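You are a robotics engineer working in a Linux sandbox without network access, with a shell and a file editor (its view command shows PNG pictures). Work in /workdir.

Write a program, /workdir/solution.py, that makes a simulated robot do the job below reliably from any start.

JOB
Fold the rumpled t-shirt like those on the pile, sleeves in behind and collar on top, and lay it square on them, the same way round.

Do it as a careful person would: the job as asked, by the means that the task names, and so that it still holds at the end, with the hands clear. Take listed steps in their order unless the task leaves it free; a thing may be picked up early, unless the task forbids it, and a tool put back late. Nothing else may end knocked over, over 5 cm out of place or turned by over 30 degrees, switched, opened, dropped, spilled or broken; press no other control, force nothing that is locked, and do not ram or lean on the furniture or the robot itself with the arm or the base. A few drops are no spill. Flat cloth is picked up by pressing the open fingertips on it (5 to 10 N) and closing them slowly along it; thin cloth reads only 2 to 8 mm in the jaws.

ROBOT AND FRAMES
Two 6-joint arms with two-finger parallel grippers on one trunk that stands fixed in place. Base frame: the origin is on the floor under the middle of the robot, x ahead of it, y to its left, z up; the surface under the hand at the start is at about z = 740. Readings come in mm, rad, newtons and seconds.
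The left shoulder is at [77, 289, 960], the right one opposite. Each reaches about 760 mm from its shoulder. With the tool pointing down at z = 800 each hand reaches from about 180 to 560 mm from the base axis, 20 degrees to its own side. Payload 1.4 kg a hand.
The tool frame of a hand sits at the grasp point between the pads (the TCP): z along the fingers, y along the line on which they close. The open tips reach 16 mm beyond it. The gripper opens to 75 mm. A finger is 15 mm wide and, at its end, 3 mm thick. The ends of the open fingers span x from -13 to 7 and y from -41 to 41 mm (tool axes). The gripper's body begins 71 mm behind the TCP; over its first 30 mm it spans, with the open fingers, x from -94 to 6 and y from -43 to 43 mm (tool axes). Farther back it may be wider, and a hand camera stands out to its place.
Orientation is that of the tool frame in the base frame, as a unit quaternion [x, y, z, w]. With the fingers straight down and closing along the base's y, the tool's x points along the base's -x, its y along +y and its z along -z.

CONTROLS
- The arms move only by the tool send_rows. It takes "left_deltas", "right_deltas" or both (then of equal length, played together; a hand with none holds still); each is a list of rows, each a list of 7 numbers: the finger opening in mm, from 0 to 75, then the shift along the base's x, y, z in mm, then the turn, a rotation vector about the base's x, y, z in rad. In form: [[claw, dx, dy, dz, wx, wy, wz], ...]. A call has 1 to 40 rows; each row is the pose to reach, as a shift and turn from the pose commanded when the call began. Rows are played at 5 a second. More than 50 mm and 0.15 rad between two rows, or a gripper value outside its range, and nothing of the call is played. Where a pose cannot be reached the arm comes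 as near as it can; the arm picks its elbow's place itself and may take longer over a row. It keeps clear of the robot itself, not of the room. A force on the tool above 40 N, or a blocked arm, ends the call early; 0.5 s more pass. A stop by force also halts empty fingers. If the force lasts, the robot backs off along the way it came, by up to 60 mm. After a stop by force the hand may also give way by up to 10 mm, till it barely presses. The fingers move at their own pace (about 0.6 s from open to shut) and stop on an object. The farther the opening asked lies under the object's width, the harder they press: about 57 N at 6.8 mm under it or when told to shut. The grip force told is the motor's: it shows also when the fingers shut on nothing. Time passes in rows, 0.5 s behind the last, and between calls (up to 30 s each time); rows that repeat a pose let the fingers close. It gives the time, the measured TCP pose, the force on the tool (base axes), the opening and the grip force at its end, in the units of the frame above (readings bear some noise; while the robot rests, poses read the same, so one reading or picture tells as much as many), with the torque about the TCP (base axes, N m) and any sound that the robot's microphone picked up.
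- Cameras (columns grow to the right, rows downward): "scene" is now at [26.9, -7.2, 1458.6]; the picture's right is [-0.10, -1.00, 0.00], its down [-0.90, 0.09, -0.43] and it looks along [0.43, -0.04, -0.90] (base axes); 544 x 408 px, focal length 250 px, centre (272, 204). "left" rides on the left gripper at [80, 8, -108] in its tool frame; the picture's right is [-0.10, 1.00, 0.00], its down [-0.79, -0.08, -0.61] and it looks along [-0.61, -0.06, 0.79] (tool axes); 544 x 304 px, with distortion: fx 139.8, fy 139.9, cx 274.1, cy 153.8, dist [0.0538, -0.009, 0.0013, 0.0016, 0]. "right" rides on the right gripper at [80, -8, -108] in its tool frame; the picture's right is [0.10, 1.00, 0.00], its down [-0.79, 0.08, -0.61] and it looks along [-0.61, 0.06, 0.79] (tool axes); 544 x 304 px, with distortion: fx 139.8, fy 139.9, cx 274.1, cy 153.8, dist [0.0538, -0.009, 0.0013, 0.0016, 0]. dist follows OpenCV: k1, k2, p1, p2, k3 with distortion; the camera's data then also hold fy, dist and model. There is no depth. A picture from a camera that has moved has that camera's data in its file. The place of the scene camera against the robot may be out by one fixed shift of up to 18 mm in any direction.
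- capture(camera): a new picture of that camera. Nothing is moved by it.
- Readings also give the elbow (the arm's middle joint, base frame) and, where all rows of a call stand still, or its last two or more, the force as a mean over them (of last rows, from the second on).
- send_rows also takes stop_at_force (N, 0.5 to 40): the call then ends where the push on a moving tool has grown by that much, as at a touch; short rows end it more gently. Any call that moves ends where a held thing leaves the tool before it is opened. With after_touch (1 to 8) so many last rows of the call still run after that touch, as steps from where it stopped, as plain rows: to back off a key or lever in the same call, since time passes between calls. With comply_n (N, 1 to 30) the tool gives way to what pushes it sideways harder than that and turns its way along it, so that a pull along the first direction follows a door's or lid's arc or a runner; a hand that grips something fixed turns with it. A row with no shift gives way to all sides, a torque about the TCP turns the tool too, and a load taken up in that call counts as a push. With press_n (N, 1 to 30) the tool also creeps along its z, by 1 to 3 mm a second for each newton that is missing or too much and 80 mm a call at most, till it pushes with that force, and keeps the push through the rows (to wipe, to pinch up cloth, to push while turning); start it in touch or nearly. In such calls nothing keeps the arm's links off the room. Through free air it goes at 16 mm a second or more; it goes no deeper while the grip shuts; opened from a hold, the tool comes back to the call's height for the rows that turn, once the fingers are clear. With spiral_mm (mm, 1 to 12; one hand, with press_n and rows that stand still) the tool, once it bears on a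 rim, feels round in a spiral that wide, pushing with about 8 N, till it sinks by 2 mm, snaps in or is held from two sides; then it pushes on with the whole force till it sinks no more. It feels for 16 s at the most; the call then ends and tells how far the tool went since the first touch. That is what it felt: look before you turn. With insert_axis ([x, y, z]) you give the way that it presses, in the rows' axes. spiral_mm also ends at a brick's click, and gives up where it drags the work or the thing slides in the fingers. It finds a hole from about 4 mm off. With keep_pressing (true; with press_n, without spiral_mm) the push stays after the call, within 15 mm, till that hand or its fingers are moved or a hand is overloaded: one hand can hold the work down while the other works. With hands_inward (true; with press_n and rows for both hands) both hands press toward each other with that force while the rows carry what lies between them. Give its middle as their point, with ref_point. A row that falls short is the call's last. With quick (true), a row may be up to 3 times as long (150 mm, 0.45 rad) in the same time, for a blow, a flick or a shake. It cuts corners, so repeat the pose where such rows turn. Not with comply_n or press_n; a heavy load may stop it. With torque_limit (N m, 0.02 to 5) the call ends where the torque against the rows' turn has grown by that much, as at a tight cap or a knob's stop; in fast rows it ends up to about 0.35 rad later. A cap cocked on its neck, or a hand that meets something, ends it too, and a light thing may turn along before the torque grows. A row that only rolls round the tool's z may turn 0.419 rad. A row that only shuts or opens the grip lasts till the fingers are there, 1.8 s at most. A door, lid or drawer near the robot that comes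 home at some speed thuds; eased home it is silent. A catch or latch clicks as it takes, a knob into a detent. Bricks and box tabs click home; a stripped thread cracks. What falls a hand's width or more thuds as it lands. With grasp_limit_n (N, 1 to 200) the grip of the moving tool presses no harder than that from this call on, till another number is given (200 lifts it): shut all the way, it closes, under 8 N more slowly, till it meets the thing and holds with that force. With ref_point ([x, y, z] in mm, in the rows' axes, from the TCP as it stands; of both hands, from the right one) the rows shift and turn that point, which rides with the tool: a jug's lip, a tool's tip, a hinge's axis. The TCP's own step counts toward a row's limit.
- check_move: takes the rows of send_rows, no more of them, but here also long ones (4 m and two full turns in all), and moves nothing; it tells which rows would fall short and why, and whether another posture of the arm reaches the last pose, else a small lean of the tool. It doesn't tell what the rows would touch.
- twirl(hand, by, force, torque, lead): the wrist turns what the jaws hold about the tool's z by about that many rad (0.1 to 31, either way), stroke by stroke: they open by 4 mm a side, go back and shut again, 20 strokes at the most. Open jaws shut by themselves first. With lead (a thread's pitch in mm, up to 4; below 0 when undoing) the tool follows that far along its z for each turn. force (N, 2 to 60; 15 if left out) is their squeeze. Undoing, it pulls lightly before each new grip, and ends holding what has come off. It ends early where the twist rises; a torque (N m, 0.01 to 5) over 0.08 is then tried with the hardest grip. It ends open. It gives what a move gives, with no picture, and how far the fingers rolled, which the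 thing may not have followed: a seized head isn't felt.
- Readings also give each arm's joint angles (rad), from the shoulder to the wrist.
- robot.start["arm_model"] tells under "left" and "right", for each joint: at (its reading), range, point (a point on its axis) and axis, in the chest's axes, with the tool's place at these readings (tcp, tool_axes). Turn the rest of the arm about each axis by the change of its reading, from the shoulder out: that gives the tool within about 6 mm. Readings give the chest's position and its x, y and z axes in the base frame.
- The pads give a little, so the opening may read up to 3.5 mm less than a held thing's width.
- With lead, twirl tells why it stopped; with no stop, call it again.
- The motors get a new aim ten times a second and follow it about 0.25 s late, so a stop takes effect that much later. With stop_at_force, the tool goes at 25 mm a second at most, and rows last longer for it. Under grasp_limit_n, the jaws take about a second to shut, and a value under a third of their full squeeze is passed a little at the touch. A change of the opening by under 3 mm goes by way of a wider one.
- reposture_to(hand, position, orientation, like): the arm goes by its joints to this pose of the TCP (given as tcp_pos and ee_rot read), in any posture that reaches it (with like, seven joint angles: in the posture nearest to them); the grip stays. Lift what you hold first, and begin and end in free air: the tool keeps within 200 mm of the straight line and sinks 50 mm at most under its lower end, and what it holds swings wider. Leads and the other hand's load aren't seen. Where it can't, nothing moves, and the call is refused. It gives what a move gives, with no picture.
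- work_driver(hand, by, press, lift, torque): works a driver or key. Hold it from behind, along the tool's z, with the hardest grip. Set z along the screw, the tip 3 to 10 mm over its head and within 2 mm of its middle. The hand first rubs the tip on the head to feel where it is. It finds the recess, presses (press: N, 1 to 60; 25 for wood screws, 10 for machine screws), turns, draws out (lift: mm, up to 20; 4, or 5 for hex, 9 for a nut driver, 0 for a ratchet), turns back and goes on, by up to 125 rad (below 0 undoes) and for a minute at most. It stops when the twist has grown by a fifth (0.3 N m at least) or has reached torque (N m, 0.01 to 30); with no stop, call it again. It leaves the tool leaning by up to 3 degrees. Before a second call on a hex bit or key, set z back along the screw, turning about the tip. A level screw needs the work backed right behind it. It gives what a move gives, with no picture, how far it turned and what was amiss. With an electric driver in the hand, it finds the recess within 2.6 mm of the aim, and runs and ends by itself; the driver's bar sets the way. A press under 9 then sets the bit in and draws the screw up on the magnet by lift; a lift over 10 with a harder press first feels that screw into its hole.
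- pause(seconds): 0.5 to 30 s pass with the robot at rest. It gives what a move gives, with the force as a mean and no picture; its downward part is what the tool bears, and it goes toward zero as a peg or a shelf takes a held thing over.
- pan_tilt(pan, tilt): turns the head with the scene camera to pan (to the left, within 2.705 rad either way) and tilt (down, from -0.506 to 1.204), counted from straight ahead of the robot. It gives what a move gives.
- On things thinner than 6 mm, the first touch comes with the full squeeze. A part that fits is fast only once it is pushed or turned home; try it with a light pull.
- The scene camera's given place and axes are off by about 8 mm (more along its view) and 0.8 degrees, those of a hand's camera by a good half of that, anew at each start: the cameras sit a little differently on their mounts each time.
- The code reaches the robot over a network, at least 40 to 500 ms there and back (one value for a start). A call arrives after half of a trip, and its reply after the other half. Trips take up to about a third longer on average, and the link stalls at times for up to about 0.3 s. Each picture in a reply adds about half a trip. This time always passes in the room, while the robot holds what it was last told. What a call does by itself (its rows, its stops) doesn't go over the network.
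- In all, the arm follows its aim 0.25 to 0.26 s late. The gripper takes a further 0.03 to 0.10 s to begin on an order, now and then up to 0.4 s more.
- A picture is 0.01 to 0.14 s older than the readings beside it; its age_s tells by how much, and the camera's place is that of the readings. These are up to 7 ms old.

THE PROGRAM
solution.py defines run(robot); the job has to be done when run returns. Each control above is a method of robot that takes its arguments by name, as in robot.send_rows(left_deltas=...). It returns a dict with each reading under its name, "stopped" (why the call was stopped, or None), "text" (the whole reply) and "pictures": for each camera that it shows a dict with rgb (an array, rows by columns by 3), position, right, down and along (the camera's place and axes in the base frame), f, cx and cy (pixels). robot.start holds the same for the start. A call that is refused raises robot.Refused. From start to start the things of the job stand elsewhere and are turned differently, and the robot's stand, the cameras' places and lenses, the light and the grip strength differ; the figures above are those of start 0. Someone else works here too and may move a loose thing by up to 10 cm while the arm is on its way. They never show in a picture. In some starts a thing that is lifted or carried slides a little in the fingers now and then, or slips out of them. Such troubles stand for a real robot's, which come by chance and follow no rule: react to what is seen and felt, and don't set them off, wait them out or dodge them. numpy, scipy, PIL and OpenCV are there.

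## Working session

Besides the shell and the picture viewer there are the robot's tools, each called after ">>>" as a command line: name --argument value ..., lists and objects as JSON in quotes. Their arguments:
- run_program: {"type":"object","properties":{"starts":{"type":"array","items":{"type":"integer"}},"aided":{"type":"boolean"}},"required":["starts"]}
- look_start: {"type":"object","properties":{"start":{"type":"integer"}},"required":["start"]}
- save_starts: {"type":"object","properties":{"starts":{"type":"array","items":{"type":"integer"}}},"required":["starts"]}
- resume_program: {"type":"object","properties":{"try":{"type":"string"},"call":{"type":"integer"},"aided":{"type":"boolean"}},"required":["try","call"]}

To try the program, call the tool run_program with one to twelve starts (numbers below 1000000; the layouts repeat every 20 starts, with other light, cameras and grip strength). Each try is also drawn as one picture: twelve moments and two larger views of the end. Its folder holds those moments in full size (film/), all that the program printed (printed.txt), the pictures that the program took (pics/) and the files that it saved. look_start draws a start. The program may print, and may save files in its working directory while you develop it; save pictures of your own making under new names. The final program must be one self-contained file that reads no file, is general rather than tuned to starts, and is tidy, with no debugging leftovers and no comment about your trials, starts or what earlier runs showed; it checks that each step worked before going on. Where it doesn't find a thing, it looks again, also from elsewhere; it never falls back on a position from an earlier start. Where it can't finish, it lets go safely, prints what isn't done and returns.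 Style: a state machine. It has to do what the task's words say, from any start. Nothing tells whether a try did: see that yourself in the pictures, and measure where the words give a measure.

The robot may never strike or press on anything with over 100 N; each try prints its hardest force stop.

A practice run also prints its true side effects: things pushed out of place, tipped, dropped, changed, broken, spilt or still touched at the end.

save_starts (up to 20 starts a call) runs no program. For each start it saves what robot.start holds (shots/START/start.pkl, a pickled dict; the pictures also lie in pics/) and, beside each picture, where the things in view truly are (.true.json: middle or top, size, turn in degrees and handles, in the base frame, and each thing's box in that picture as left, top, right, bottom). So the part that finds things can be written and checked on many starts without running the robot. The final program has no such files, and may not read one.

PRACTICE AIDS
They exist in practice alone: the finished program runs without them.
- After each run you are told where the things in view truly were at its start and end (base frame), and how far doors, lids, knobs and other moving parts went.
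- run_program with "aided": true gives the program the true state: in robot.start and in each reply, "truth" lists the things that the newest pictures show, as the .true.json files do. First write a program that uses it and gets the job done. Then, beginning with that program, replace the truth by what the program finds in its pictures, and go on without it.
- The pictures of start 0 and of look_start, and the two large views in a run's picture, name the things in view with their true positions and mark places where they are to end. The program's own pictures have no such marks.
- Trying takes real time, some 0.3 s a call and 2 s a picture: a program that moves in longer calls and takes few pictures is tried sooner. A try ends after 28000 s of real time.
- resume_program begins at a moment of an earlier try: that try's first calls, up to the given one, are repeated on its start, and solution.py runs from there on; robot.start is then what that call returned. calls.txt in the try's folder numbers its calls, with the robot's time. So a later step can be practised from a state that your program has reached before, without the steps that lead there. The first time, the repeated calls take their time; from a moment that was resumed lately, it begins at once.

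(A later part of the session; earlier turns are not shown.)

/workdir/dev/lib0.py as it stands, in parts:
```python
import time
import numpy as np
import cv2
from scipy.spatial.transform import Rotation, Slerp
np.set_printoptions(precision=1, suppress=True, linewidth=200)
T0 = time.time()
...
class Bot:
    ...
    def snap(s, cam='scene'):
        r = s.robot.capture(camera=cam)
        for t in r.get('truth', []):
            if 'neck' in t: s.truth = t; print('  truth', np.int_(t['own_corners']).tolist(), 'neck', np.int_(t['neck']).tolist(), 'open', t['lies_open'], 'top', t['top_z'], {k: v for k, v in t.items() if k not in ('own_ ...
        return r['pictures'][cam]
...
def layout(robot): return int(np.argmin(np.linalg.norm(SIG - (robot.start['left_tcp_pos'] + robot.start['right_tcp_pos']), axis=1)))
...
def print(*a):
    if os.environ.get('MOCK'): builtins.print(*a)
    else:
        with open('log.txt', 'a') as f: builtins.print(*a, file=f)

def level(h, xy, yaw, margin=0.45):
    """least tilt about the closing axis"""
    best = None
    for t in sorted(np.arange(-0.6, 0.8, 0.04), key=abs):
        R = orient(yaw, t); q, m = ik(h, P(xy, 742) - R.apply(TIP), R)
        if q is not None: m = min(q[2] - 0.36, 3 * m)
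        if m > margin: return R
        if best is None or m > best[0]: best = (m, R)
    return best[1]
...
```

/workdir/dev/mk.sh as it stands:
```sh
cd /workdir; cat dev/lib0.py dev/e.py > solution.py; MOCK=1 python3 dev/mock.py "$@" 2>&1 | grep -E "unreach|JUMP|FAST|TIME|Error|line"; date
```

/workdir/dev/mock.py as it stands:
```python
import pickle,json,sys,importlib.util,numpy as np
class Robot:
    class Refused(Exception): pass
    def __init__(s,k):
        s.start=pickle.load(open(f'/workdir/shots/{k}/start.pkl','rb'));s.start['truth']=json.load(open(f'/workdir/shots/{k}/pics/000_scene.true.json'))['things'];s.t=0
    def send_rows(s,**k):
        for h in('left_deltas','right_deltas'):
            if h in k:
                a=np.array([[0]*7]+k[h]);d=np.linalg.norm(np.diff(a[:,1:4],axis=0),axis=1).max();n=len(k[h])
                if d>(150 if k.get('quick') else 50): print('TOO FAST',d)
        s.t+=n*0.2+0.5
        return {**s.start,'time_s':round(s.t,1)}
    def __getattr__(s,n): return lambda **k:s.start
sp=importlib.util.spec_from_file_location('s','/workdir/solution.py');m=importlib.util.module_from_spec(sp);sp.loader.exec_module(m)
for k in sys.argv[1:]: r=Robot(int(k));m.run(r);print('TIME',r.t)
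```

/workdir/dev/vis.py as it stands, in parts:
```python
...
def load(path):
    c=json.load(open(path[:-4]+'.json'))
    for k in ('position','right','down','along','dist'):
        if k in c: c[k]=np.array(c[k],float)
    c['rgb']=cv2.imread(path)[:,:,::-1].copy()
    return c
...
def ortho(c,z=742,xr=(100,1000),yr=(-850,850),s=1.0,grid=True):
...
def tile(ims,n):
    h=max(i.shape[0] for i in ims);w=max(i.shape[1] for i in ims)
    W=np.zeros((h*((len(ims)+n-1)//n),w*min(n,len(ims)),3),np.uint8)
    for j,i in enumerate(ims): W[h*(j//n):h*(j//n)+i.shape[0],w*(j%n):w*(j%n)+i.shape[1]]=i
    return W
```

```bash
cd /workdir && python3 - <<'E'
s=open('dev/lib0.py').read()
sig=s[s.index('SIG = '):s.index('def level(h')]
open('dev/dbg.py','w').write('import time\nT0 = time.time()\nnp.set_printoptions(precision=1, suppress=True, linewidth=200)\n'+sig+'''
class Bot(Arms):
    def __init__(s, robot):
        r = robot.start if 'left_tcp_pos' in robot.start else robot.pause(seconds=0.5)
        super().__init__(robot, r)
    def show(s, tag='', hands=HANDS):
        for h in hands:
            print(tag, 't', s.reading['time_s'], 'real', int(time.time() - T0), h[0], s.tip(h).round(), 'err', s.felt_tip(h) - s.tip(h), 'F', np.array(s.reading.get(h + '_mean force', s.reading[h + '_ft_force'])), 'open', s.reading[h + '_opening'], s.reading[h + '_gripper_force'])
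    def send(s, rows, **kw):
        for h in rows[0]:
            last = joint_angles(h, s.tip(h), s.turn[h])
            for r in rows:
                q = joint_angles(h, *r[h][:2]); m = slack(h, *r[h][:2])
                if m < 0: print('  unreachable', h, r[h][0], round(m, 2), np.degrees(q))
                elif np.abs(q - last).max() > 0.36: print('  JUMP', h, r[h][0], np.degrees(q - last))
                last = q
        ok = super().send(rows, **kw)
        extra = [l for l in s.reading['text'].split('\\n') if not l.startswith(('time_s', 'left_', 'right_', 'chest', 'head', 'left joints', 'right joints', 'stops so far'))]
        if extra: print('  NOTE', extra)
        if not ok: s.show('stop')
        return ok
    def snap(s, cam='scene'):
        r = s.robot.capture(camera=cam)
        for t in r.get('truth', []):
            if 'neck' in t:
                s.truth = t
                if cam == 'scene': print('  truth', np.int_(t['own_corners']).tolist(), 'neck', np.int_(t['neck']).tolist(), 'open', t['lies_open'], 'top', t['top_z'], {k: v for k, v in t.items() if k not in ('own_corners', 'neck', 'lies_open', 'top_z', 'name', 'box', 'corners', 'centre')})
            elif t['centre'][2] > 760: s.pile = t
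        return r['pictures'][cam]
    def park(s):
        s.move({h: Aim([200, 560 * SIDE[h], 1000.], 0.3 * SIDE[h]) for h in HANDS})
def P(xy, z): return np.array([xy[0], xy[1], z], float)
''')
E
cat > dev/arms.py <<'E'
import math
from dataclasses import dataclass

import cv2
import numpy as np
from scipy.spatial.transform import Rotation

HANDS = ("left", "right")
SIDE = {"left": 1.0, "right": -1.0}
TABLE_Z = 740.0

# ---------------------------------------------------------------- arms

SHOULDER_Z = 960.0
UPPER_ARM, FOREARM, FOREARM_BEND = 264.0, 252.24, 0.2402
TIP = np.array([-3.0, 0.0, 16.0])  # middle of the fingertips in the tool frame
JOINT_RANGE = np.array([[-2.58, 3.02], [-1.535, 2.059], [0.40, 3.054],
                        [-1.535, 1.535], [0.035, 3.106], [-2.059, 2.059]])


def unit(v):
    v = np.asarray(v, float)
    return v / max(np.linalg.norm(v), 1e-9)


def heading(v):
    return math.atan2(v[1], v[0])


def toward(angle):
    return np.array([math.cos(angle), math.sin(angle)])


def wrap(angle):
    return (angle + math.pi) % (2 * math.pi) - math.pi


def at(xy, height):
    """The point at this height over the table."""
    return np.array([xy[0], xy[1], TABLE_Z + height])


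def spin(vector):
    return cv2.Rodrigues(np.asarray(vector, float))[0]


def spin_of(matrix):
    return Rotation.from_matrix(matrix).as_rotvec()


def arm_foot(hand):
    return np.array([60.0, 300.0 * SIDE[hand]])


def bearing(hand, point):
    return heading(np.asarray(point[:2]) - arm_foot(hand))


def tool_axes(yaw, tilt=0.0, lean=0.0):
    """Fingers down and turned by yaw, their tips then raised by tilt toward the heading lean."""
    c, s = math.cos(yaw), math.sin(yaw)
    upright = np.array([[-c, -s, 0], [-s, c, 0], [0, 0, -1.0]])
    return spin([tilt * math.sin(lean), -tilt * math.cos(lean), 0]) @ upright


def yaw_of(axes):
    tilt, lean = math.acos(np.clip(-axes[2, 2], -1, 1)), heading(axes[:, 2])
    return heading(-spin([-tilt * math.sin(lean), tilt * math.cos(lean), 0]) @ axes[:, 0])


def joint_angles(hand, tip, axes):
    """Inverse kinematics; out of reach, the elbow's angle runs on under its range."""
    x, z = axes[:, 0], axes[:, 2]
    wrist = tip - 182.3 * z - 41.0 * x - [*arm_foot(hand), SHOULDER_Z]
    swing = heading(wrist)
    out = np.array([math.cos(swing), math.sin(swing), 0])
    pitch = math.atan2(-z[2], z @ out)
    r = wrist @ out - 20 - 74 * math.cos(pitch)
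    h = wrist[2] + 74 * math.sin(pitch)
    beyond = max(0.0, math.hypot(r, h) - (UPPER_ARM + FOREARM - 0.01))
    d = max(math.hypot(r, h) - beyond, 20.0)
    shoulder = math.pi / 2 - math.atan2(h, r) - math.acos((UPPER_ARM**2 + d * d - FOREARM**2) / (2 * UPPER_ARM * d))
    elbow = FOREARM_BEND + math.acos((d * d - UPPER_ARM**2 - FOREARM**2) / (2 * UPPER_ARM * FOREARM))
    unrolled = -math.sin(pitch) * out - [0, 0, math.cos(pitch)]
    roll = math.atan2(-unrolled @ axes[:, 1], unrolled @ x)
    aside = math.asin(np.clip(z[1] * out[0] - z[0] * out[1], -1, 1))
    return np.array([-SIDE[hand] * swing, shoulder, elbow - beyond / 100, pitch - shoulder - elbow + math.pi / 2,
                     math.pi / 2 + SIDE[hand] * aside, -SIDE[hand] * roll])


def slack(hand, tip, axes):
    """How far the arm is from the ends of its joints, the roll aside; under 0 it cannot take the pose."""
    q = joint_angles(hand, tip, axes)
    room = np.minimum(q - JOINT_RANGE[:, 0], JOINT_RANGE[:, 1] - q)
    return min(room[0], room[1], room[2] / 3, room[3], room[4])


def least_tilt(hand, tip, axes_for, tilts, wanted=0.15):
    """The first of the tilts that leaves the wanted slack, else the one that leaves most."""
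    rooms = []
    for i, tilt in enumerate(tilts):
        rooms.append(slack(hand, tip, axes_for(tilt)))
        if rooms[-1] >= wanted:
            return tilt if i == 0 else float(np.interp(wanted, rooms[-2:], tilts[i - 1:i + 1]))
    return tilts[int(np.argmax(rooms))]


def easy_axes(hand, tip, yaw):
    """The tool as upright as the arm comfortably allows, leaning in the plane of the arm."""
    radius = np.linalg.norm(tip[:2] - arm_foot(hand))
    lean = bearing(hand, tip)
    for _ in range(3):
        lean = bearing(hand, tip) + math.asin(41.0 * math.sin(yaw - lean) / max(radius, 60.0))
    least = np.interp(tip[2], [950, 1100, 1300, 1410, 1540], [0, 0.6, 1.5, 2.0, 2.3])
    tilt = least_tilt(hand, tip, lambda t: tool_axes(yaw, t, lean), np.arange(least, least + 1.6, 0.08))
    return tool_axes(yaw, tilt, lean)


def level_axes(hand, tip, yaw):
    """The tool as upright as the arm allows with both fingertips at one height."""
    way = 1.0 if math.cos(yaw - bearing(hand, tip)) >= 0 else -1.0
    tilt = least_tilt(hand, tip, lambda t: tool_axes(yaw, t, yaw), way * np.arange(0, 0.81, 0.08))
    return tool_axes(yaw, tilt, yaw)


@dataclass
class Aim:
    """Where a hand is to go; what is None stays as it is."""
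    tip: object = None
    yaw: float = None
    grip: float = None
    axes: object = None


class Arms:
    """Moves both hands by their fingertips and keeps track of what was commanded."""

    def __init__(self, robot, reading):
        self.robot, self.reading = robot, reading
        self.tcp, self.turn, self.grip = {}, {}, {}
        for hand in HANDS:
            self.adopt(hand)
            self.grip[hand] = 0.0 if self.opening(hand) < 12 else min(75.0, self.opening(hand))

    def felt(self, hand):
        return np.array(self.reading[hand + "_tcp_pos"]), Rotation.from_quat(self.reading[hand + "_ee_rot"]).as_matrix()

    def adopt(self, hand):
        self.tcp[hand], self.turn[hand] = self.felt(hand)

    def tip(self, hand):
        return self.tcp[hand] + self.turn[hand] @ TIP

    def felt_tip(self, hand):
        tcp, axes = self.felt(hand)
        return tcp + axes @ TIP

    def opening(self, hand):
        return self.reading[hand + "_opening"]

    @staticmethod
    def leg(hand, start, aim):
        """The way from a (tip, axes, grip) to an aim, as a function of the share gone."""
        tip0, axes0, grip0 = start
        grip1 = grip0 if aim.grip is None else aim.grip
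        if aim.tip is None and aim.yaw is None and aim.axes is None:
            return lambda t: (tip0, axes0, grip0 + t * (grip1 - grip0))
        tip1 = tip0 if aim.tip is None else np.asarray(aim.tip, float)
        yaw0 = yaw_of(axes0)
        yaw1 = yaw_of(aim.axes) if aim.axes is not None else yaw0 if aim.yaw is None else aim.yaw
        yaw0, yaw1 = (bearing(hand, p) + wrap(y - bearing(hand, p)) for p, y in ((tip0, yaw0), (tip1, yaw1)))
        off0 = spin_of(axes0 @ easy_axes(hand, tip0, yaw0).T)
        off1 = np.zeros(3) if aim.axes is None else spin_of(aim.axes @ easy_axes(hand, tip1, yaw1).T)

        def pose(t):
            tip = tip0 + t * (tip1 - tip0)
            easy, off = easy_axes(hand, tip, yaw0 + t * (yaw1 - yaw0)), off0 + t * (off1 - off0)
            share = least_tilt(hand, tip, lambda k: spin(k * off) @ easy, np.linspace(1, 0, 6), wanted=0.03)
            return tip, spin(share * off) @ easy, grip0 + t * (grip1 - grip0)

        return pose

    def plan(self, steps, speed):
        """Rows that lead through the steps, evenly paced and within the limits of a row."""
        hands = [h for h in HANDS if any(h in step for step in steps)]
        rows = [{h: (self.tip(h), self.turn[h], self.grip[h]) for h in hands}]
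        shares = np.linspace(0, 1, 13)
        for step in steps:
            legs = {h: self.leg(h, rows[-1][h], step.get(h, Aim())) for h in hands}
            cost = np.full(len(shares) - 1, step.get("rows", 1) / (len(shares) - 1))
            for hand, leg in legs.items():
                poses = [leg(t) for t in shares]
                joints = np.array([joint_angles(hand, *pose[:2]) for pose in poses])
                for i, (a, b) in enumerate(zip(poses, poses[1:])):
                    cost[i] = max(cost[i], np.linalg.norm(b[0] - a[0]) / (0.2 * step.get("speed", speed)),
                                  np.linalg.norm(spin_of(b[1] @ a[1].T)) / 0.135,
                                  np.abs(joints[i + 1] - joints[i]).max() / 0.3)
            total = np.concatenate([[0], np.cumsum(cost)])
            for t in np.interp(np.linspace(0, total[-1], math.ceil(total[-1] - 1e-6) + 1)[1:], total, shares):
                rows += self.split(rows[-1], {h: leg(t) for h, leg in legs.items()})
        return rows[1:]

    @staticmethod
    def split(a, b):
        """Row b, led up to by more rows if it lies too far from row a."""
        turns = {h: spin_of(b[h][1] @ a[h][1].T) for h in a}
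        n = max(math.ceil(max(np.linalg.norm(turns[h]) / 0.148, np.linalg.norm(b[h][0] - a[h][0]) / 47, 1)) for h in a)
        return [{h: (a[h][0] + k / n * (b[h][0] - a[h][0]), spin(k / n * turns[h]) @ a[h][1], b[h][2]) for h in a}
                for k in range(1, n + 1)]

    def send(self, rows, **options):
        deltas = {h + "_deltas": [[float(v) for v in (grip, *(tip - axes @ TIP - self.tcp[h]),
                                                      *spin_of(axes @ self.turn[h].T))]
                                  for tip, axes, grip in (row[h] for row in rows)] for h in rows[0]}
        self.reading = self.robot.send_rows(**deltas, **options)
        for hand, (tip, axes, grip) in rows[-1].items():
            self.tcp[hand], self.turn[hand] = tip - axes @ TIP, axes
            if self.reading["stopped"] or np.linalg.norm(self.felt_tip(hand) - tip) > 40:
                self.adopt(hand)
            if not self.reading["stopped"]:
                self.grip[hand] = grip
        return not self.reading["stopped"]

    def move(self, *steps, speed=220.0, **options):
        """Goes through the steps, each a dict of an Aim per hand and maybe its own "speed" or least "rows"."""
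        rows = self.plan(steps, speed)
        return all(self.send(rows[k:k + 40], **options) for k in range(0, len(rows), 40))

E
cat > dev/e.py <<'E'
def pinch(b, g, yaw, op=45, mode='pos', z=742, depth=7):
    todo = list(g); R = {h: level_axes(h, P(g[h], z + 10), yaw[h]) for h in todo}
    A = lambda zs, gr=None, **k: {**k, **{h: Aim(P(g[h], zs[h] if isinstance(zs, dict) else zs), grip=gr, axes=R[h]) for h in todo}}
    b.move(A(z + 60, op), A(z - 3, speed=110)); b.show('press', todo)
    zc = {h: min(760, b.felt_tip(h)[2]) for h in todo}; Z = lambda d: {h: zc[h] - d for h in todo}
    shut = {h: Aim(grip=0) for h in todo}
    if mode == 'pos': b.move(A(Z(depth)), shut)
    elif mode == 'ramp': b.move(A(Z(depth)), A(Z(depth - 4), 0, rows=6))
    else: b.move(A(Z(3)), A(Z(3)), shut, press_n=6)
    b.show('closed', todo)
    b.move(A(z + 40), speed=80); b.show('up', todo)
    return all(b.opening(h) > 0.7 for h in todo)
def run(robot):
    b = Bot(robot); k = [0, 1, 2, 4, 7, 8, 11, 12, 16, 17, 18, 14].index(layout(robot))
    op = [45, 45, 60, 75][k % 4]; mode = ['pos', 'ramp', 'press'][k // 4]; e = [22, 8, 15, 10][k % 4]; print('VAR', op, mode, e)
    t = robot.start['truth'][0]; c = np.array(t['own_corners'])[:, :2]
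    d = c[1] - c[0]; a = np.arctan2(d[1], d[0]) - np.arctan2(-432, -69)
    rot = lambda v: Rotation.from_rotvec([0, 0, a]).apply([*v, 0])[:2]
    g = {'left': c[1] + rot(np.array([255 + e, 88]) - [616, -321]), 'right': c[1] + rot(25 * np.array([-.715, .7]) + e * np.array([.7, .715]))}
    g['left'][0] = max(g['left'][0], 232)
    robot.pan_tilt(pan=0, tilt=1.0)
    ok = pinch(b, g, {'left': -1.57, 'right': a - 0.78}, op, mode)
    b.snap('left'); b.snap('right')
    if not ok: return
    W = lambda x, z, half=290, y=60, **k: {**k, **{h: Aim([x, y + half * SIDE[h], z], -1.4) for h in HANDS}}
    if not b.move({'left': Aim([330, 220, 950], -1.4), 'right': Aim([520, -260, 950], -1.3)}, W(400, 1200, 280), W(330, 1410, y=100), W(250, 1410, y=100, speed=100), {'rows': 3}): return
    b.show('lift'); b.snap()
    if not b.move(W(330, 1350, y=100), W(780, 900), W(770, 790), speed=200): return
    b.show('laid')
    b.move({h: Aim(grip=30) for h in HANDS}, {h: Aim(b.tip(h) + [-10, 0, 100]) for h in HANDS}, {h: Aim([200, 560 * SIDE[h], 1000.], 0.3 * SIDE[h]) for h in HANDS})
    b.show('end'); b.snap()
E
sed -i 's#dev/lib0.py#dev/arms.py dev/dbg.py#' dev/mk.sh; time sh dev/mk.sh 0 7 14 16
```

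```text
TIME 31.2
TIME 32.2
TIME 30.6
TIME 31.400000000000002
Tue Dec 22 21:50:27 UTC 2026
real	0m1.189s
user	0m1.339s
sys	0m0.048s
```

>>> run_program --starts '[0,1,2,4,7,8,11,12,16,17,18,14]' --aided true

```text
start 0: the program ran to its end; ended at 8 s after 6 calls; force stops 0; side effects: work shirt is still touched; picture: runs/007_start0/film.png
truly, at the start (base frame, mm): blue t-shirt middle [454.0, 0.0, 753.0], its own corners (two of the hem, then the upper outer ends) [[685.0, 111.0, 742.0], [616.0, -321.0, 742.0], [287.0, -79.0, 741.0], [340.0, -78.0, 751.0]], the middle of its top edge [347.0, 169.0, 747.0], 46% lying open
truly, at the end (base frame, mm): blue t-shirt middle [453.0, -1.0, 754.0], its own corners (two of the hem, then the upper outer ends) [[688.0, 111.0, 742.0], [609.0, -325.0, 742.0], [287.0, -79.0, 741.0], [339.0, -78.0, 751.0]], the middle of its top edge [344.0, 166.0, 747.0], 46% lying open; folded blue t-shirt middle [506.0, -534.0, 769.0], turned -92.0 degrees; folded blue t-shirt middle [511.0, -545.0, 749.0], turned -95.0 degrees

start 1: the program ran to its end; ended at 29 s after 11 calls; force stops 0; side effects: none; picture: runs/007_start1/film.png
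truly, at the start (base frame, mm): blue t-shirt middle [454.0, 5.0, 753.0], its own corners (two of the hem, then the upper outer ends) [[681.0, 125.0, 742.0], [627.0, -310.0, 742.0], [290.0, -80.0, 741.0], [342.0, -77.0, 751.0]], the middle of its top edge [340.0, 170.0, 747.0], 46% lying open
truly, at the end (base frame, mm): blue t-shirt middle [664.0, 132.0, 749.0], its own corners (two of the hem, then the upper outer ends) [[524.0, -190.0, 742.0], [754.0, -254.0, 753.0], [698.0, 285.0, 745.0], [437.0, 341.0, 742.0]], the middle of its top edge [741.0, 367.0, 744.0], 64% lying open; folded blue t-shirt middle [446.0, -553.0, 769.0], turned -94.0 degrees; folded blue t-shirt middle [451.0, -566.0, 749.0], turned -96.0 degrees

start 2: the program ran to its end; ended at 34 s after 11 calls; force stops 0; side effects: none; picture: runs/007_start2/film.png
truly, at the start (base frame, mm): blue t-shirt middle [424.0, 10.0, 753.0], its own corners (two of the hem, then the upper outer ends) [[649.0, 134.0, 742.0], [603.0, -302.0, 742.0], [262.0, -78.0, 741.0], [314.0, -74.0, 751.0]], the middle of its top edge [308.0, 173.0, 747.0], 46% lying open
truly, at the end (base frame, mm): blue t-shirt middle [689.0, 130.0, 750.0], its own corners (two of the hem, then the upper outer ends) [[492.0, -199.0, 742.0], [755.0, -251.0, 760.0], [699.0, 293.0, 746.0], [447.0, 344.0, 750.0]], the middle of its top edge [717.0, 383.0, 765.0], 62% lying open; folded blue t-shirt middle [437.0, -541.0, 769.0], turned -85.0 degrees; folded blue t-shirt middle [442.0, -544.0, 749.0], turned -88.0 degrees

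start 4: the program ran to its end; ended at 29 s after 11 calls; force stops 0; side effects: none; picture: runs/007_start4/film.png
truly, at the start (base frame, mm): blue t-shirt middle [421.0, 9.0, 753.0], its own corners (two of the hem, then the upper outer ends) [[653.0, 118.0, 742.0], [579.0, -314.0, 742.0], [253.0, -68.0, 741.0], [305.0, -68.0, 751.0]], the middle of its top edge [315.0, 179.0, 747.0], 46% lying open
truly, at the end (base frame, mm): blue t-shirt middle [676.0, 133.0, 750.0], its own corners (two of the hem, then the upper outer ends) [[513.0, -207.0, 742.0], [753.0, -247.0, 750.0], [701.0, 298.0, 746.0], [444.0, 331.0, 745.0]], the middle of its top edge [721.0, 433.0, 742.0], 62% lying open; folded blue t-shirt middle [512.0, -533.0, 769.0], turned -99.0 degrees; folded blue t-shirt middle [515.0, -542.0, 749.0], turned -102.0 degrees

start 7: the program ran to its end; ended at 28 s after 11 calls; force stops 0; side effects: none; picture: runs/007_start7/film.png
truly, at the start (base frame, mm): blue t-shirt middle [475.0, 52.0, 753.0], its own corners (two of the hem, then the upper outer ends) [[710.0, 153.0, 742.0], [624.0, -276.0, 742.0], [305.0, -21.0, 741.0], [357.0, -22.0, 751.0]], the middle of its top edge [374.0, 224.0, 747.0], 45% lying open
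truly, at the end (base frame, mm): blue t-shirt middle [652.0, 123.0, 749.0], its own corners (two of the hem, then the upper outer ends) [[504.0, -209.0, 742.0], [772.0, -244.0, 762.0], [720.0, 298.0, 745.0], [417.0, 321.0, 747.0]], the middle of its top edge [714.0, 430.0, 742.0], 67% lying open; folded blue t-shirt middle [488.0, -488.0, 769.0], turned -97.0 degrees; folded blue t-shirt middle [491.0, -500.0, 749.0], turned -100.0 degrees

start 8: the program ran to its end; ended at 34 s after 11 calls; force stops 0; side effects: none; picture: runs/007_start8/film.png
truly, at the start (base frame, mm): blue t-shirt middle [445.0, 0.0, 753.0], its own corners (two of the hem, then the upper outer ends) [[680.0, 104.0, 742.0], [597.0, -326.0, 742.0], [276.0, -74.0, 741.0], [328.0, -74.0, 751.0]], the middle of its top edge [343.0, 172.0, 747.0], 45% lying open
truly, at the end (base frame, mm): blue t-shirt middle [665.0, 131.0, 749.0], its own corners (two of the hem, then the upper outer ends) [[500.0, -208.0, 742.0], [764.0, -236.0, 770.0], [676.0, 288.0, 756.0], [420.0, 333.0, 755.0]], the middle of its top edge [694.0, 421.0, 749.0], 62% lying open; folded blue t-shirt middle [467.0, -541.0, 769.0], turned -92.0 degrees; folded blue t-shirt middle [472.0, -553.0, 749.0], turned -95.0 degrees

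start 11: the program ran to its end; ended at 38 s after 11 calls; force stops 0; side effects: none; picture: runs/007_start11/film.png
truly, at the start (base frame, mm): blue t-shirt middle [431.0, 34.0, 753.0], its own corners (two of the hem, then the upper outer ends) [[674.0, 115.0, 742.0], [550.0, -306.0, 742.0], [255.0, -23.0, 741.0], [307.0, -28.0, 751.0]], the middle of its top edge [346.0, 215.0, 747.0], 46% lying open; folded blue t-shirt middle [467.0, -554.0, 769.0], turned -89.0 degrees; folded blue t-shirt middle [473.0, -562.0, 749.0], turned -92.0 degrees
truly, at the end (base frame, mm): blue t-shirt middle [668.0, 122.0, 750.0], its own corners (two of the hem, then the upper outer ends) [[522.0, -222.0, 742.0], [752.0, -255.0, 756.0], [698.0, 297.0, 745.0], [410.0, 310.0, 745.0]], the middle of its top edge [744.0, 430.0, 742.0], 63% lying open; folded blue t-shirt middle [467.0, -554.0, 769.0], turned -89.0 degrees; folded blue t-shirt middle [473.0, -562.0, 749.0], turned -92.0 degrees

start 12: the program ran to its end; ended at 32 s after 11 calls; force stops 0; side effects: none; picture: runs/007_start12/film.png
truly, at the start (base frame, mm): blue t-shirt middle [459.0, 47.0, 753.0], its own corners (two of the hem, then the upper outer ends) [[696.0, 146.0, 742.0], [605.0, -282.0, 742.0], [288.0, -23.0, 741.0], [341.0, -25.0, 751.0]], the middle of its top edge [360.0, 221.0, 747.0], 46% lying open
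truly, at the end (base frame, mm): blue t-shirt middle [673.0, 130.0, 749.0], its own corners (two of the hem, then the upper outer ends) [[501.0, -216.0, 742.0], [774.0, -246.0, 758.0], [721.0, 306.0, 746.0], [416.0, 323.0, 748.0]], the middle of its top edge [714.0, 435.0, 744.0], 65% lying open; folded blue t-shirt middle [525.0, -498.0, 769.0], turned -95.0 degrees; folded blue t-shirt middle [530.0, -513.0, 749.0], turned -98.0 degrees

start 16: the program ran to its end; ended at 26 s after 11 calls; force stops 0; side effects: none; picture: runs/007_start16/film.png
truly, at the start (base frame, mm): blue t-shirt middle [448.0, 31.0, 753.0], its own corners (two of the hem, then the upper outer ends) [[671.0, 158.0, 742.0], [631.0, -278.0, 742.0], [286.0, -59.0, 741.0], [339.0, -54.0, 751.0]], the middle of its top edge [329.0, 192.0, 747.0], 46% lying open
truly, at the end (base frame, mm): blue t-shirt middle [681.0, 137.0, 751.0], its own corners (two of the hem, then the upper outer ends) [[494.0, -185.0, 742.0], [778.0, -247.0, 758.0], [701.0, 302.0, 746.0], [432.0, 355.0, 751.0]], the middle of its top edge [734.0, 382.0, 751.0], 59% lying open; folded blue t-shirt middle [455.0, -525.0, 769.0], turned -94.0 degrees; folded blue t-shirt middle [460.0, -538.0, 749.0], turned -96.0 degrees

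start 17: the program ran to its end; ended at 8 s after 6 calls; force stops 0; side effects: work shirt is still touched; picture: runs/007_start17/film.png
truly, at the start (base frame, mm): blue t-shirt middle [453.0, 25.0, 753.0], its own corners (two of the hem, then the upper outer ends) [[698.0, 103.0, 742.0], [569.0, -316.0, 742.0], [277.0, -30.0, 741.0], [329.0, -37.0, 751.0]], the middle of its top edge [370.0, 207.0, 747.0], 46% lying open
truly, at the end (base frame, mm): blue t-shirt middle [451.0, 23.0, 754.0], its own corners (two of the hem, then the upper outer ends) [[704.0, 98.0, 742.0], [572.0, -308.0, 773.0], [277.0, -31.0, 741.0], [329.0, -37.0, 751.0]], the middle of its top edge [367.0, 204.0, 747.0], 46% lying open; folded blue t-shirt middle [422.0, -514.0, 769.0], turned -89.0 degrees; folded blue t-shirt middle [428.0, -522.0, 749.0], turned -92.0 degrees

start 18: the program ran to its end; ended at 29 s after 11 calls; force stops 0; side effects: none; picture: runs/007_start18/film.png
truly, at the start (base frame, mm): blue t-shirt middle [441.0, 12.0, 753.0], its own corners (two of the hem, then the upper outer ends) [[676.0, 114.0, 742.0], [590.0, -316.0, 742.0], [271.0, -61.0, 741.0], [323.0, -62.0, 751.0]], the middle of its top edge [340.0, 184.0, 747.0], 46% lying open
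truly, at the end (base frame, mm): blue t-shirt middle [664.0, 127.0, 749.0], its own corners (two of the hem, then the upper outer ends) [[529.0, -207.0, 742.0], [780.0, -255.0, 756.0], [691.0, 300.0, 752.0], [448.0, 329.0, 742.0]], the middle of its top edge [676.0, 383.0, 759.0], 62% lying open; folded blue t-shirt middle [501.0, -540.0, 769.0], turned -83.0 degrees; folded blue t-shirt middle [506.0, -540.0, 749.0], turned -85.0 degrees

start 14: the program ran to its end; ended at 30 s after 11 calls; force stops 0; side effects: none; picture: runs/007_start14/film.png
truly, at the start (base frame, mm): blue t-shirt middle [411.0, 14.0, 753.0], its own corners (two of the hem, then the upper outer ends) [[651.0, 105.0, 742.0], [544.0, -320.0, 742.0], [237.0, -50.0, 741.0], [290.0, -54.0, 751.0]], the middle of its top edge [318.0, 191.0, 747.0], 46% lying open
truly, at the end (base frame, mm): blue t-shirt middle [676.0, 139.0, 750.0], its own corners (two of the hem, then the upper outer ends) [[501.0, -191.0, 742.0], [755.0, -243.0, 762.0], [717.0, 308.0, 747.0], [438.0, 348.0, 748.0]], the middle of its top edge [714.0, 365.0, 777.0], 61% lying open; folded blue t-shirt middle [469.0, -559.0, 769.0], turned -88.0 degrees; folded blue t-shirt middle [475.0, -565.0, 749.0], turned -90.0 degrees
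```

```bash
cd /workdir; for s in 0 1 2 4 7 8 11 12 16 17 18 14; do d=runs/007_start$s; echo $d $(stat -c %y $d | cut -c12-19); grep -E "VAR|^press|closed|^up|NOTE|STOP|^laid" $d/log.txt | sed -E 's/ +/ /g' | awk '/^press/{sub(/\[[^]]*\]/,"");print;next} /^(closed|up|laid)/{printf "%s %s/%s %s %s %s; ",$1,$3,$5,$6,$(NF-1),$NF;next}{print}' | cut -c1-250; echo; done; python3 dev/last.py 007 -n 4 -s 0.38
```

```text
runs/007_start0 21:54:30
VAR 45 pos 22
press t 5.2 real 20 l  err [-4.7 4.9 3.7] F [-1.9 0.5 9.3] open 44.9 0.1
press t 5.2 real 20 r  err [-5.5 1.1 7.5] F [ 1. 1.3 14.8] open 44.6 0.1
closed 6.6/47 l 2.3 57.1; closed 6.6/47 r 0.0 39.7; up 7.8/73 l 2.2 57.0; up 7.8/73 r 0.0 40.1; 

runs/007_start1 21:57:55
VAR 45 pos 8
press t 5.2 real 12 l  err [-4.7 7. 4.1] F [-3. -0.2 14.6] open 44.8 0.1
press t 5.2 real 12 r  err [-5.7 2.9 7.9] F [ 2. 0.9 14.2] open 44.8 0.1
closed 6.8/46 l 1.9 55.5; closed 6.8/46 r 2.3 54.9; up 8.4/80 l 1.9 55.0; up 8.4/80 r 2.3 55.4; laid 22.3/283 l 1.5 54.6; laid 22.3/283 r 1.9 55.0; 

runs/007_start2 21:58:54
VAR 60 pos 15
press t 5.8 real 24 l  err [-3.9 6.3 4.6] F [-3.6 0.9 14.4] open 60.2 0.0
press t 5.8 real 24 r  err [-3.3 -0.1 4.1] F [4.6 0.3 8. ] open 59.8 0.1
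closed 12.0/141 l 7.0 7.9; closed 12.0/141 r 4.2 12.2; up 14.1/175 l 3.2 52.0; up 14.1/175 r 3.8 10.7; laid 28.2/364 l 2.9 52.4; laid 28.2/364 r 3.5 8.2; 

runs/007_start4 21:58:02
VAR 75 pos 10
press t 4.8 real 9 l  err [-3.6 4.9 3.1] F [-2.1 0. 7.3] open 74.8 0.0
press t 4.8 real 9 r  err [-5.8 1. 4.8] F [-1.4 -0.2 2.2] open 75.1 0.0
closed 10.7/126 l 3.8 18.2; closed 10.7/126 r 3.8 14.3; up 11.9/149 l 3.5 16.5; up 11.9/149 r 3.5 13.2; laid 24.0/329 l 3.2 15.9; laid 24.0/329 r 3.5 11.8; 

runs/007_start7 21:57:56
VAR 45 ramp 22
press t 5.3 real 17 l  err [-7.6 4.6 4.9] F [-2. -1. 12.5] open 44.8 0.0
press t 5.3 real 17 r  err [3.6 1.2 7.5] F [-2. -0.5 9.5] open 45.2 0.0
closed 8.8/92 l 2.0 55.4; closed 8.8/92 r 3.2 55.1; up 10.1/120 l 2.0 54.8; up 10.1/120 r 3.2 54.8; laid 22.2/310 l 2.0 54.9; laid 22.2/310 r 2.8 55.0; 

runs/007_start8 21:58:25
VAR 45 ramp 8
press t 5.2 real 8 l  err [-1.9 4.6 3.6] F [0.1 0.4 4.6] open 44.8 0.2
press t 5.2 real 8 r  err [-4.4 -1.4 3.7] F [-1.2 -1.3 2. ] open 45.1 0.1
closed 13.1/150 l 2.2 49.4; closed 13.1/150 r 2.2 55.1; up 14.5/172 l 2.2 49.8; up 14.5/172 r 2.2 55.0; laid 28.0/357 l 2.2 49.3; laid 28.0/357 r 2.2 54.4; 

runs/007_start11 21:59:15
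VAR 60 ramp 15
press t 5.5 real 17 l  err [-4.6 3.5 4. ] F [-1.2 -0.6 5. ] open 59.7 0.0
press t 5.5 real 17 r  err [-4.4 2.3 4. ] F [-1.3 -0.4 3.5] open 59.9 0.0
closed 18.4/217 l 2.3 29.9; closed 18.4/217 r 3.2 16.8; up 19.8/240 l 2.3 29.6; up 19.8/240 r 3.2 16.7; laid 32.7/384 l 2.3 29.2; laid 32.7/384 r 3.2 16.2; 

runs/007_start12 21:58:38
VAR 75 ramp 10
press t 5.0 real 9 l  err [-6.1 7. 4.7] F [-4.4 -0.7 15.1] open 74.7 0.1
press t 5.0 real 9 r  err [-4.7 2. 4. ] F [3.3 1.4 7.6] open 74.7 0.1
closed 12.8/170 l 3.7 20.5; closed 12.8/170 r 3.4 16.5; up 14.3/196 l 3.7 20.9; up 14.3/196 r 3.4 15.9; laid 27.0/372 l 3.1 17.6; laid 27.0/372 r 3.1 16.1; 

runs/007_start16 21:57:53
VAR 45 press 22
press t 5.0 real 9 l  err [-4.8 3.9 1.7] F [-0.6 -0.1 6. ] open 44.8 0.1
press t 5.0 real 9 r  err [-0. 0.2 9.6] F [-0.1 0.8 14.1] open 44.8 0.1
closed 7.6/64 l 2.9 59.6; closed 7.6/64 r 2.9 60.1; up 8.8/92 l 2.9 60.3; up 8.8/92 r 2.6 60.0; laid 20.9/304 l 2.9 60.0; laid 20.9/304 r 2.2 59.8; 

runs/007_start17 21:54:05
VAR 45 press 8
press t 4.8 real 10 l  err [-5.4 6.1 4.6] F [-1.1 -0.5 14. ] open 44.8 0.1
press t 4.8 real 10 r  err [-3.6 0.7 3.7] F [-0.9 -0.2 1.9] open 45.1 0.0
closed 6.8/46 l 0.0 46.2; closed 6.8/46 r 2.2 60.1; up 8.1/72 l 0.0 46.3; up 8.1/72 r 2.2 59.2; 

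runs/007_start18 21:58:05
VAR 60 press 15
press t 5.8 real 22 l  err [-5.5 4.9 3.5] F [-1.5 1. 8.4] open 59.7 0.2
press t 5.8 real 22 r  err [-7.2 0.1 4.3] F [ 4.5 0.4 10.2] open 59.7 0.0
closed 7.9/73 l 2.3 56.6; closed 7.9/73 r 3.3 55.9; up 9.4/106 l 2.3 56.1; up 9.4/106 r 3.3 56.3; laid 23.0/304 l 2.3 56.4; laid 23.0/304 r 2.6 56.4; 

runs/007_start14 21:58:26
VAR 75 press 10
press t 4.9 real 13 l  err [-3.6 6.4 4.5] F [-1.6 0.7 11.1] open 74.8 0.1
press t 4.9 real 13 r  err [-3. 1.1 2.8] F [-0.8 -0.4 3. ] open 75.0 0.0
closed 10.9/138 l 2.6 53.0; closed 10.9/138 r 3.3 18.0; up 12.1/157 l 2.6 53.1; up 12.1/157 r 3.3 18.0; laid 24.1/327 l 2.4 53.3; laid 24.1/327 r 3.3 17.7; 
```

View /workdir/view/a.png

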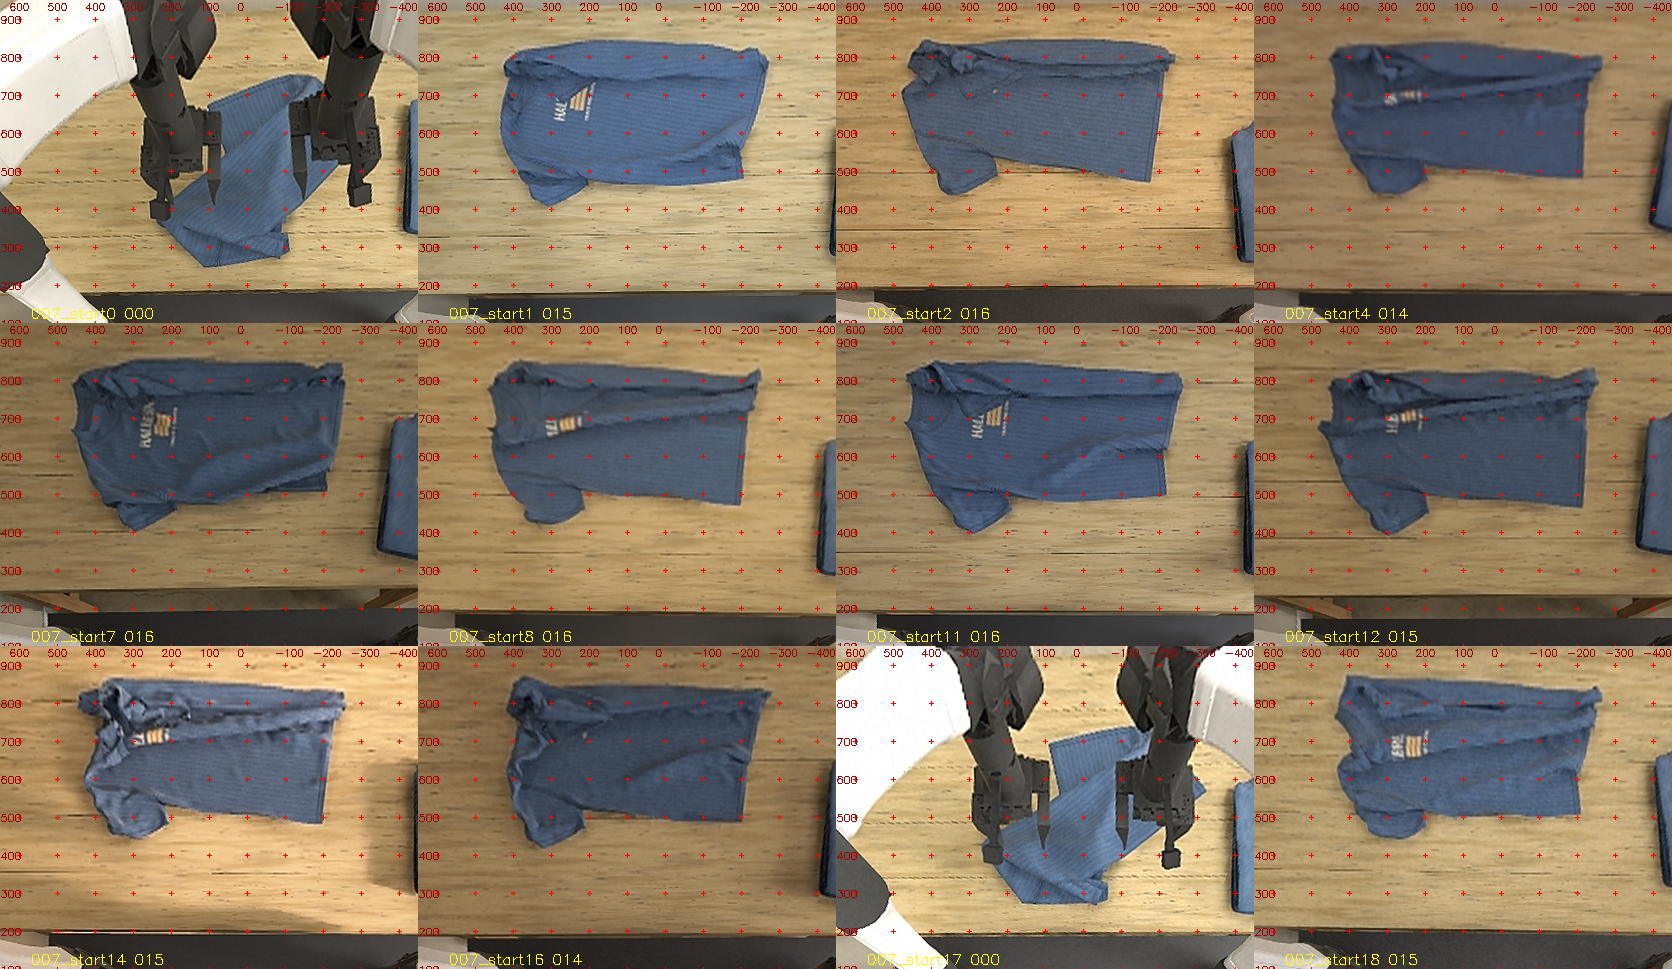

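```bash
cd /workdir; grep -h -A2 "^lift.* r " runs/007_start{8,12,7,4}/log.txt | grep truth; python3 - <<'E'
import sys;sys.path.insert(0,'dev')
from vis import *
ims=[]
for s in (8,12):
    ps=sorted(glob.glob(f'runs/007_start{s}/pics/*scene.png'))
    ims+=[ortho(load(ps[-1]),s=1.0,xr=(380,880),yr=(-290,510)),cv2.resize(cv2.imread(ps[1]),None,fx=1.2,fy=1.2)]
cv2.imwrite('view/a.png',tile(ims,2)[:,:1460])
E
```

```text
  truth [[278, -194, 968], [234, -191, 1405], [217, 313, 1248], [310, 340, 884]] neck [243, 435, 1240] open 0.14 top 1426.0 {}
  truth [[288, -199, 978], [259, -208, 1406], [239, 329, 1256], [315, 329, 890]] neck [250, 436, 1243] open 0.14 top 1422.0 {}
  truth [[308, -198, 969], [273, -202, 1389], [237, 332, 1272], [274, 336, 876]] neck [221, 435, 1230] open 0.13 top 1421.0 {}
  truth [[284, -187, 977], [251, -204, 1403], [236, 331, 1250], [300, 340, 892]] neck [237, 443, 1245] open 0.13 top 1419.0 {}
```

View /workdir/view/a.png

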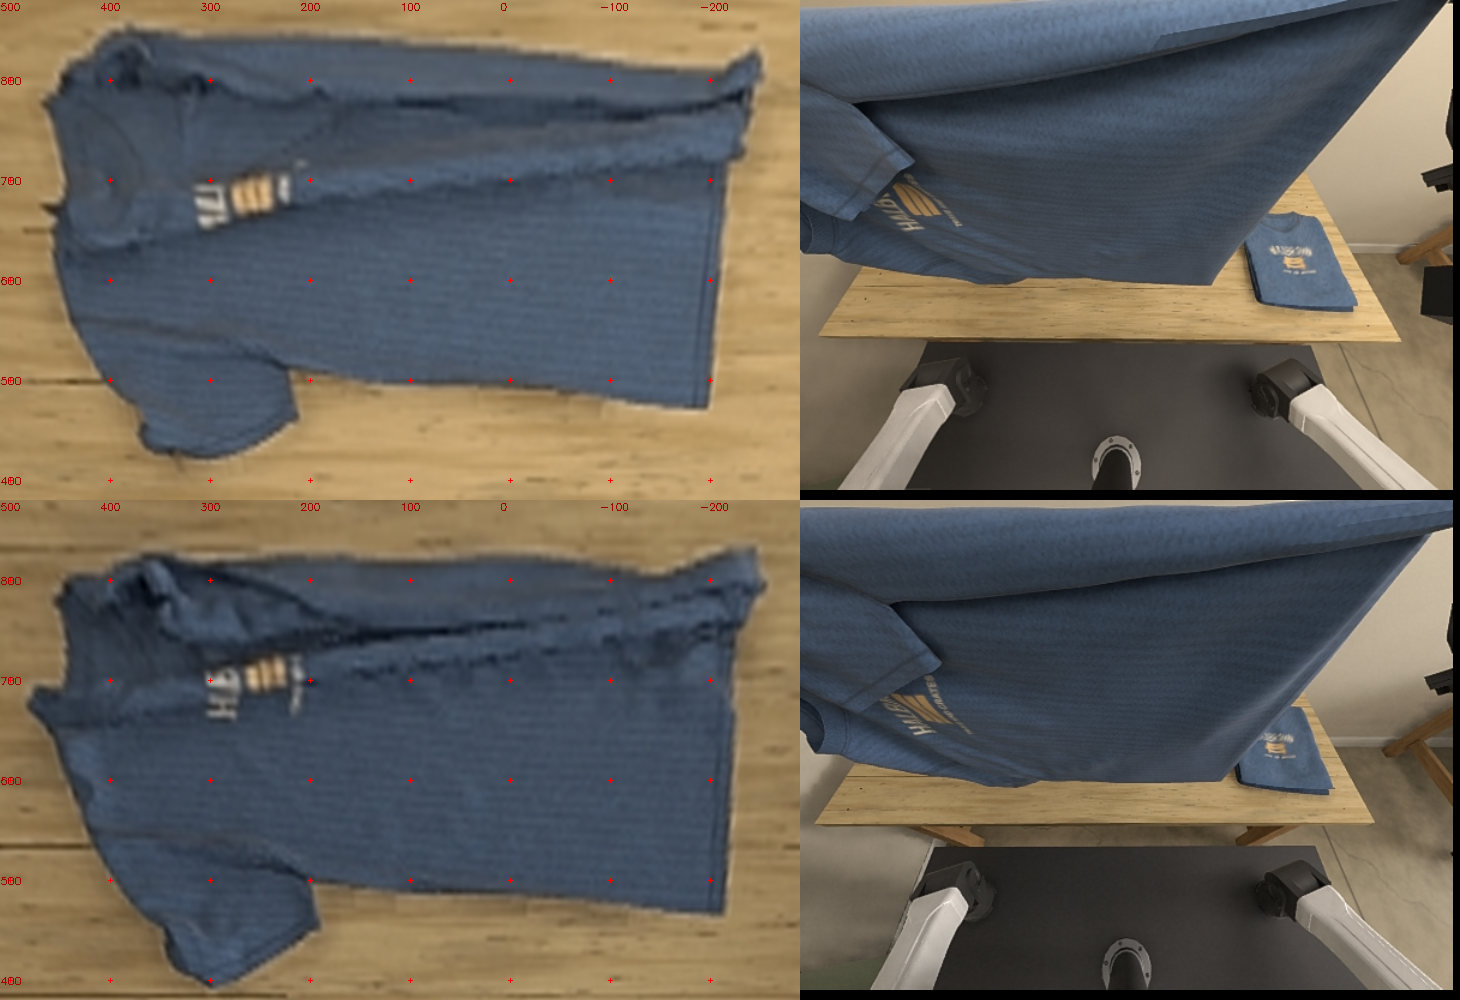

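```bash
cd /workdir; python3 - <<'E'
import sys;sys.path.insert(0,'dev')
from vis import *
ims=[]
for s,c in ((8,'right'),(12,'right'),(7,'right'),(8,'left'),(12,'left'),(7,'left')):
    p=sorted(glob.glob(f'runs/007_start{s}/pics/*{c}.png'))[-1]
    ims+=[cv2.resize(cv2.imread(p)[20:220,140:400],None,fx=2,fy=2,interpolation=cv2.INTER_CUBIC)]
for p in ('runs/004_start0/pics/023_right.png',sorted(glob.glob('runs/005_start0/pics/*left.png'))[-1]):
    ims+=[cv2.resize(cv2.imread(p)[40:240,250:510],None,fx=2,fy=2,interpolation=cv2.INTER_CUBIC)]
ims+=[cv2.resize(cv2.imread(sorted(glob.glob('runs/007_start7/pics/*scene.png'))[1])[50:250,0:260],None,fx=2,fy=2,interpolation=cv2.INTER_CUBIC)]
cv2.imwrite('view/a.png',np.clip(tile(ims,3)*1.35,0,255).astype(np.uint8))
E
```

```text
(no output)
```

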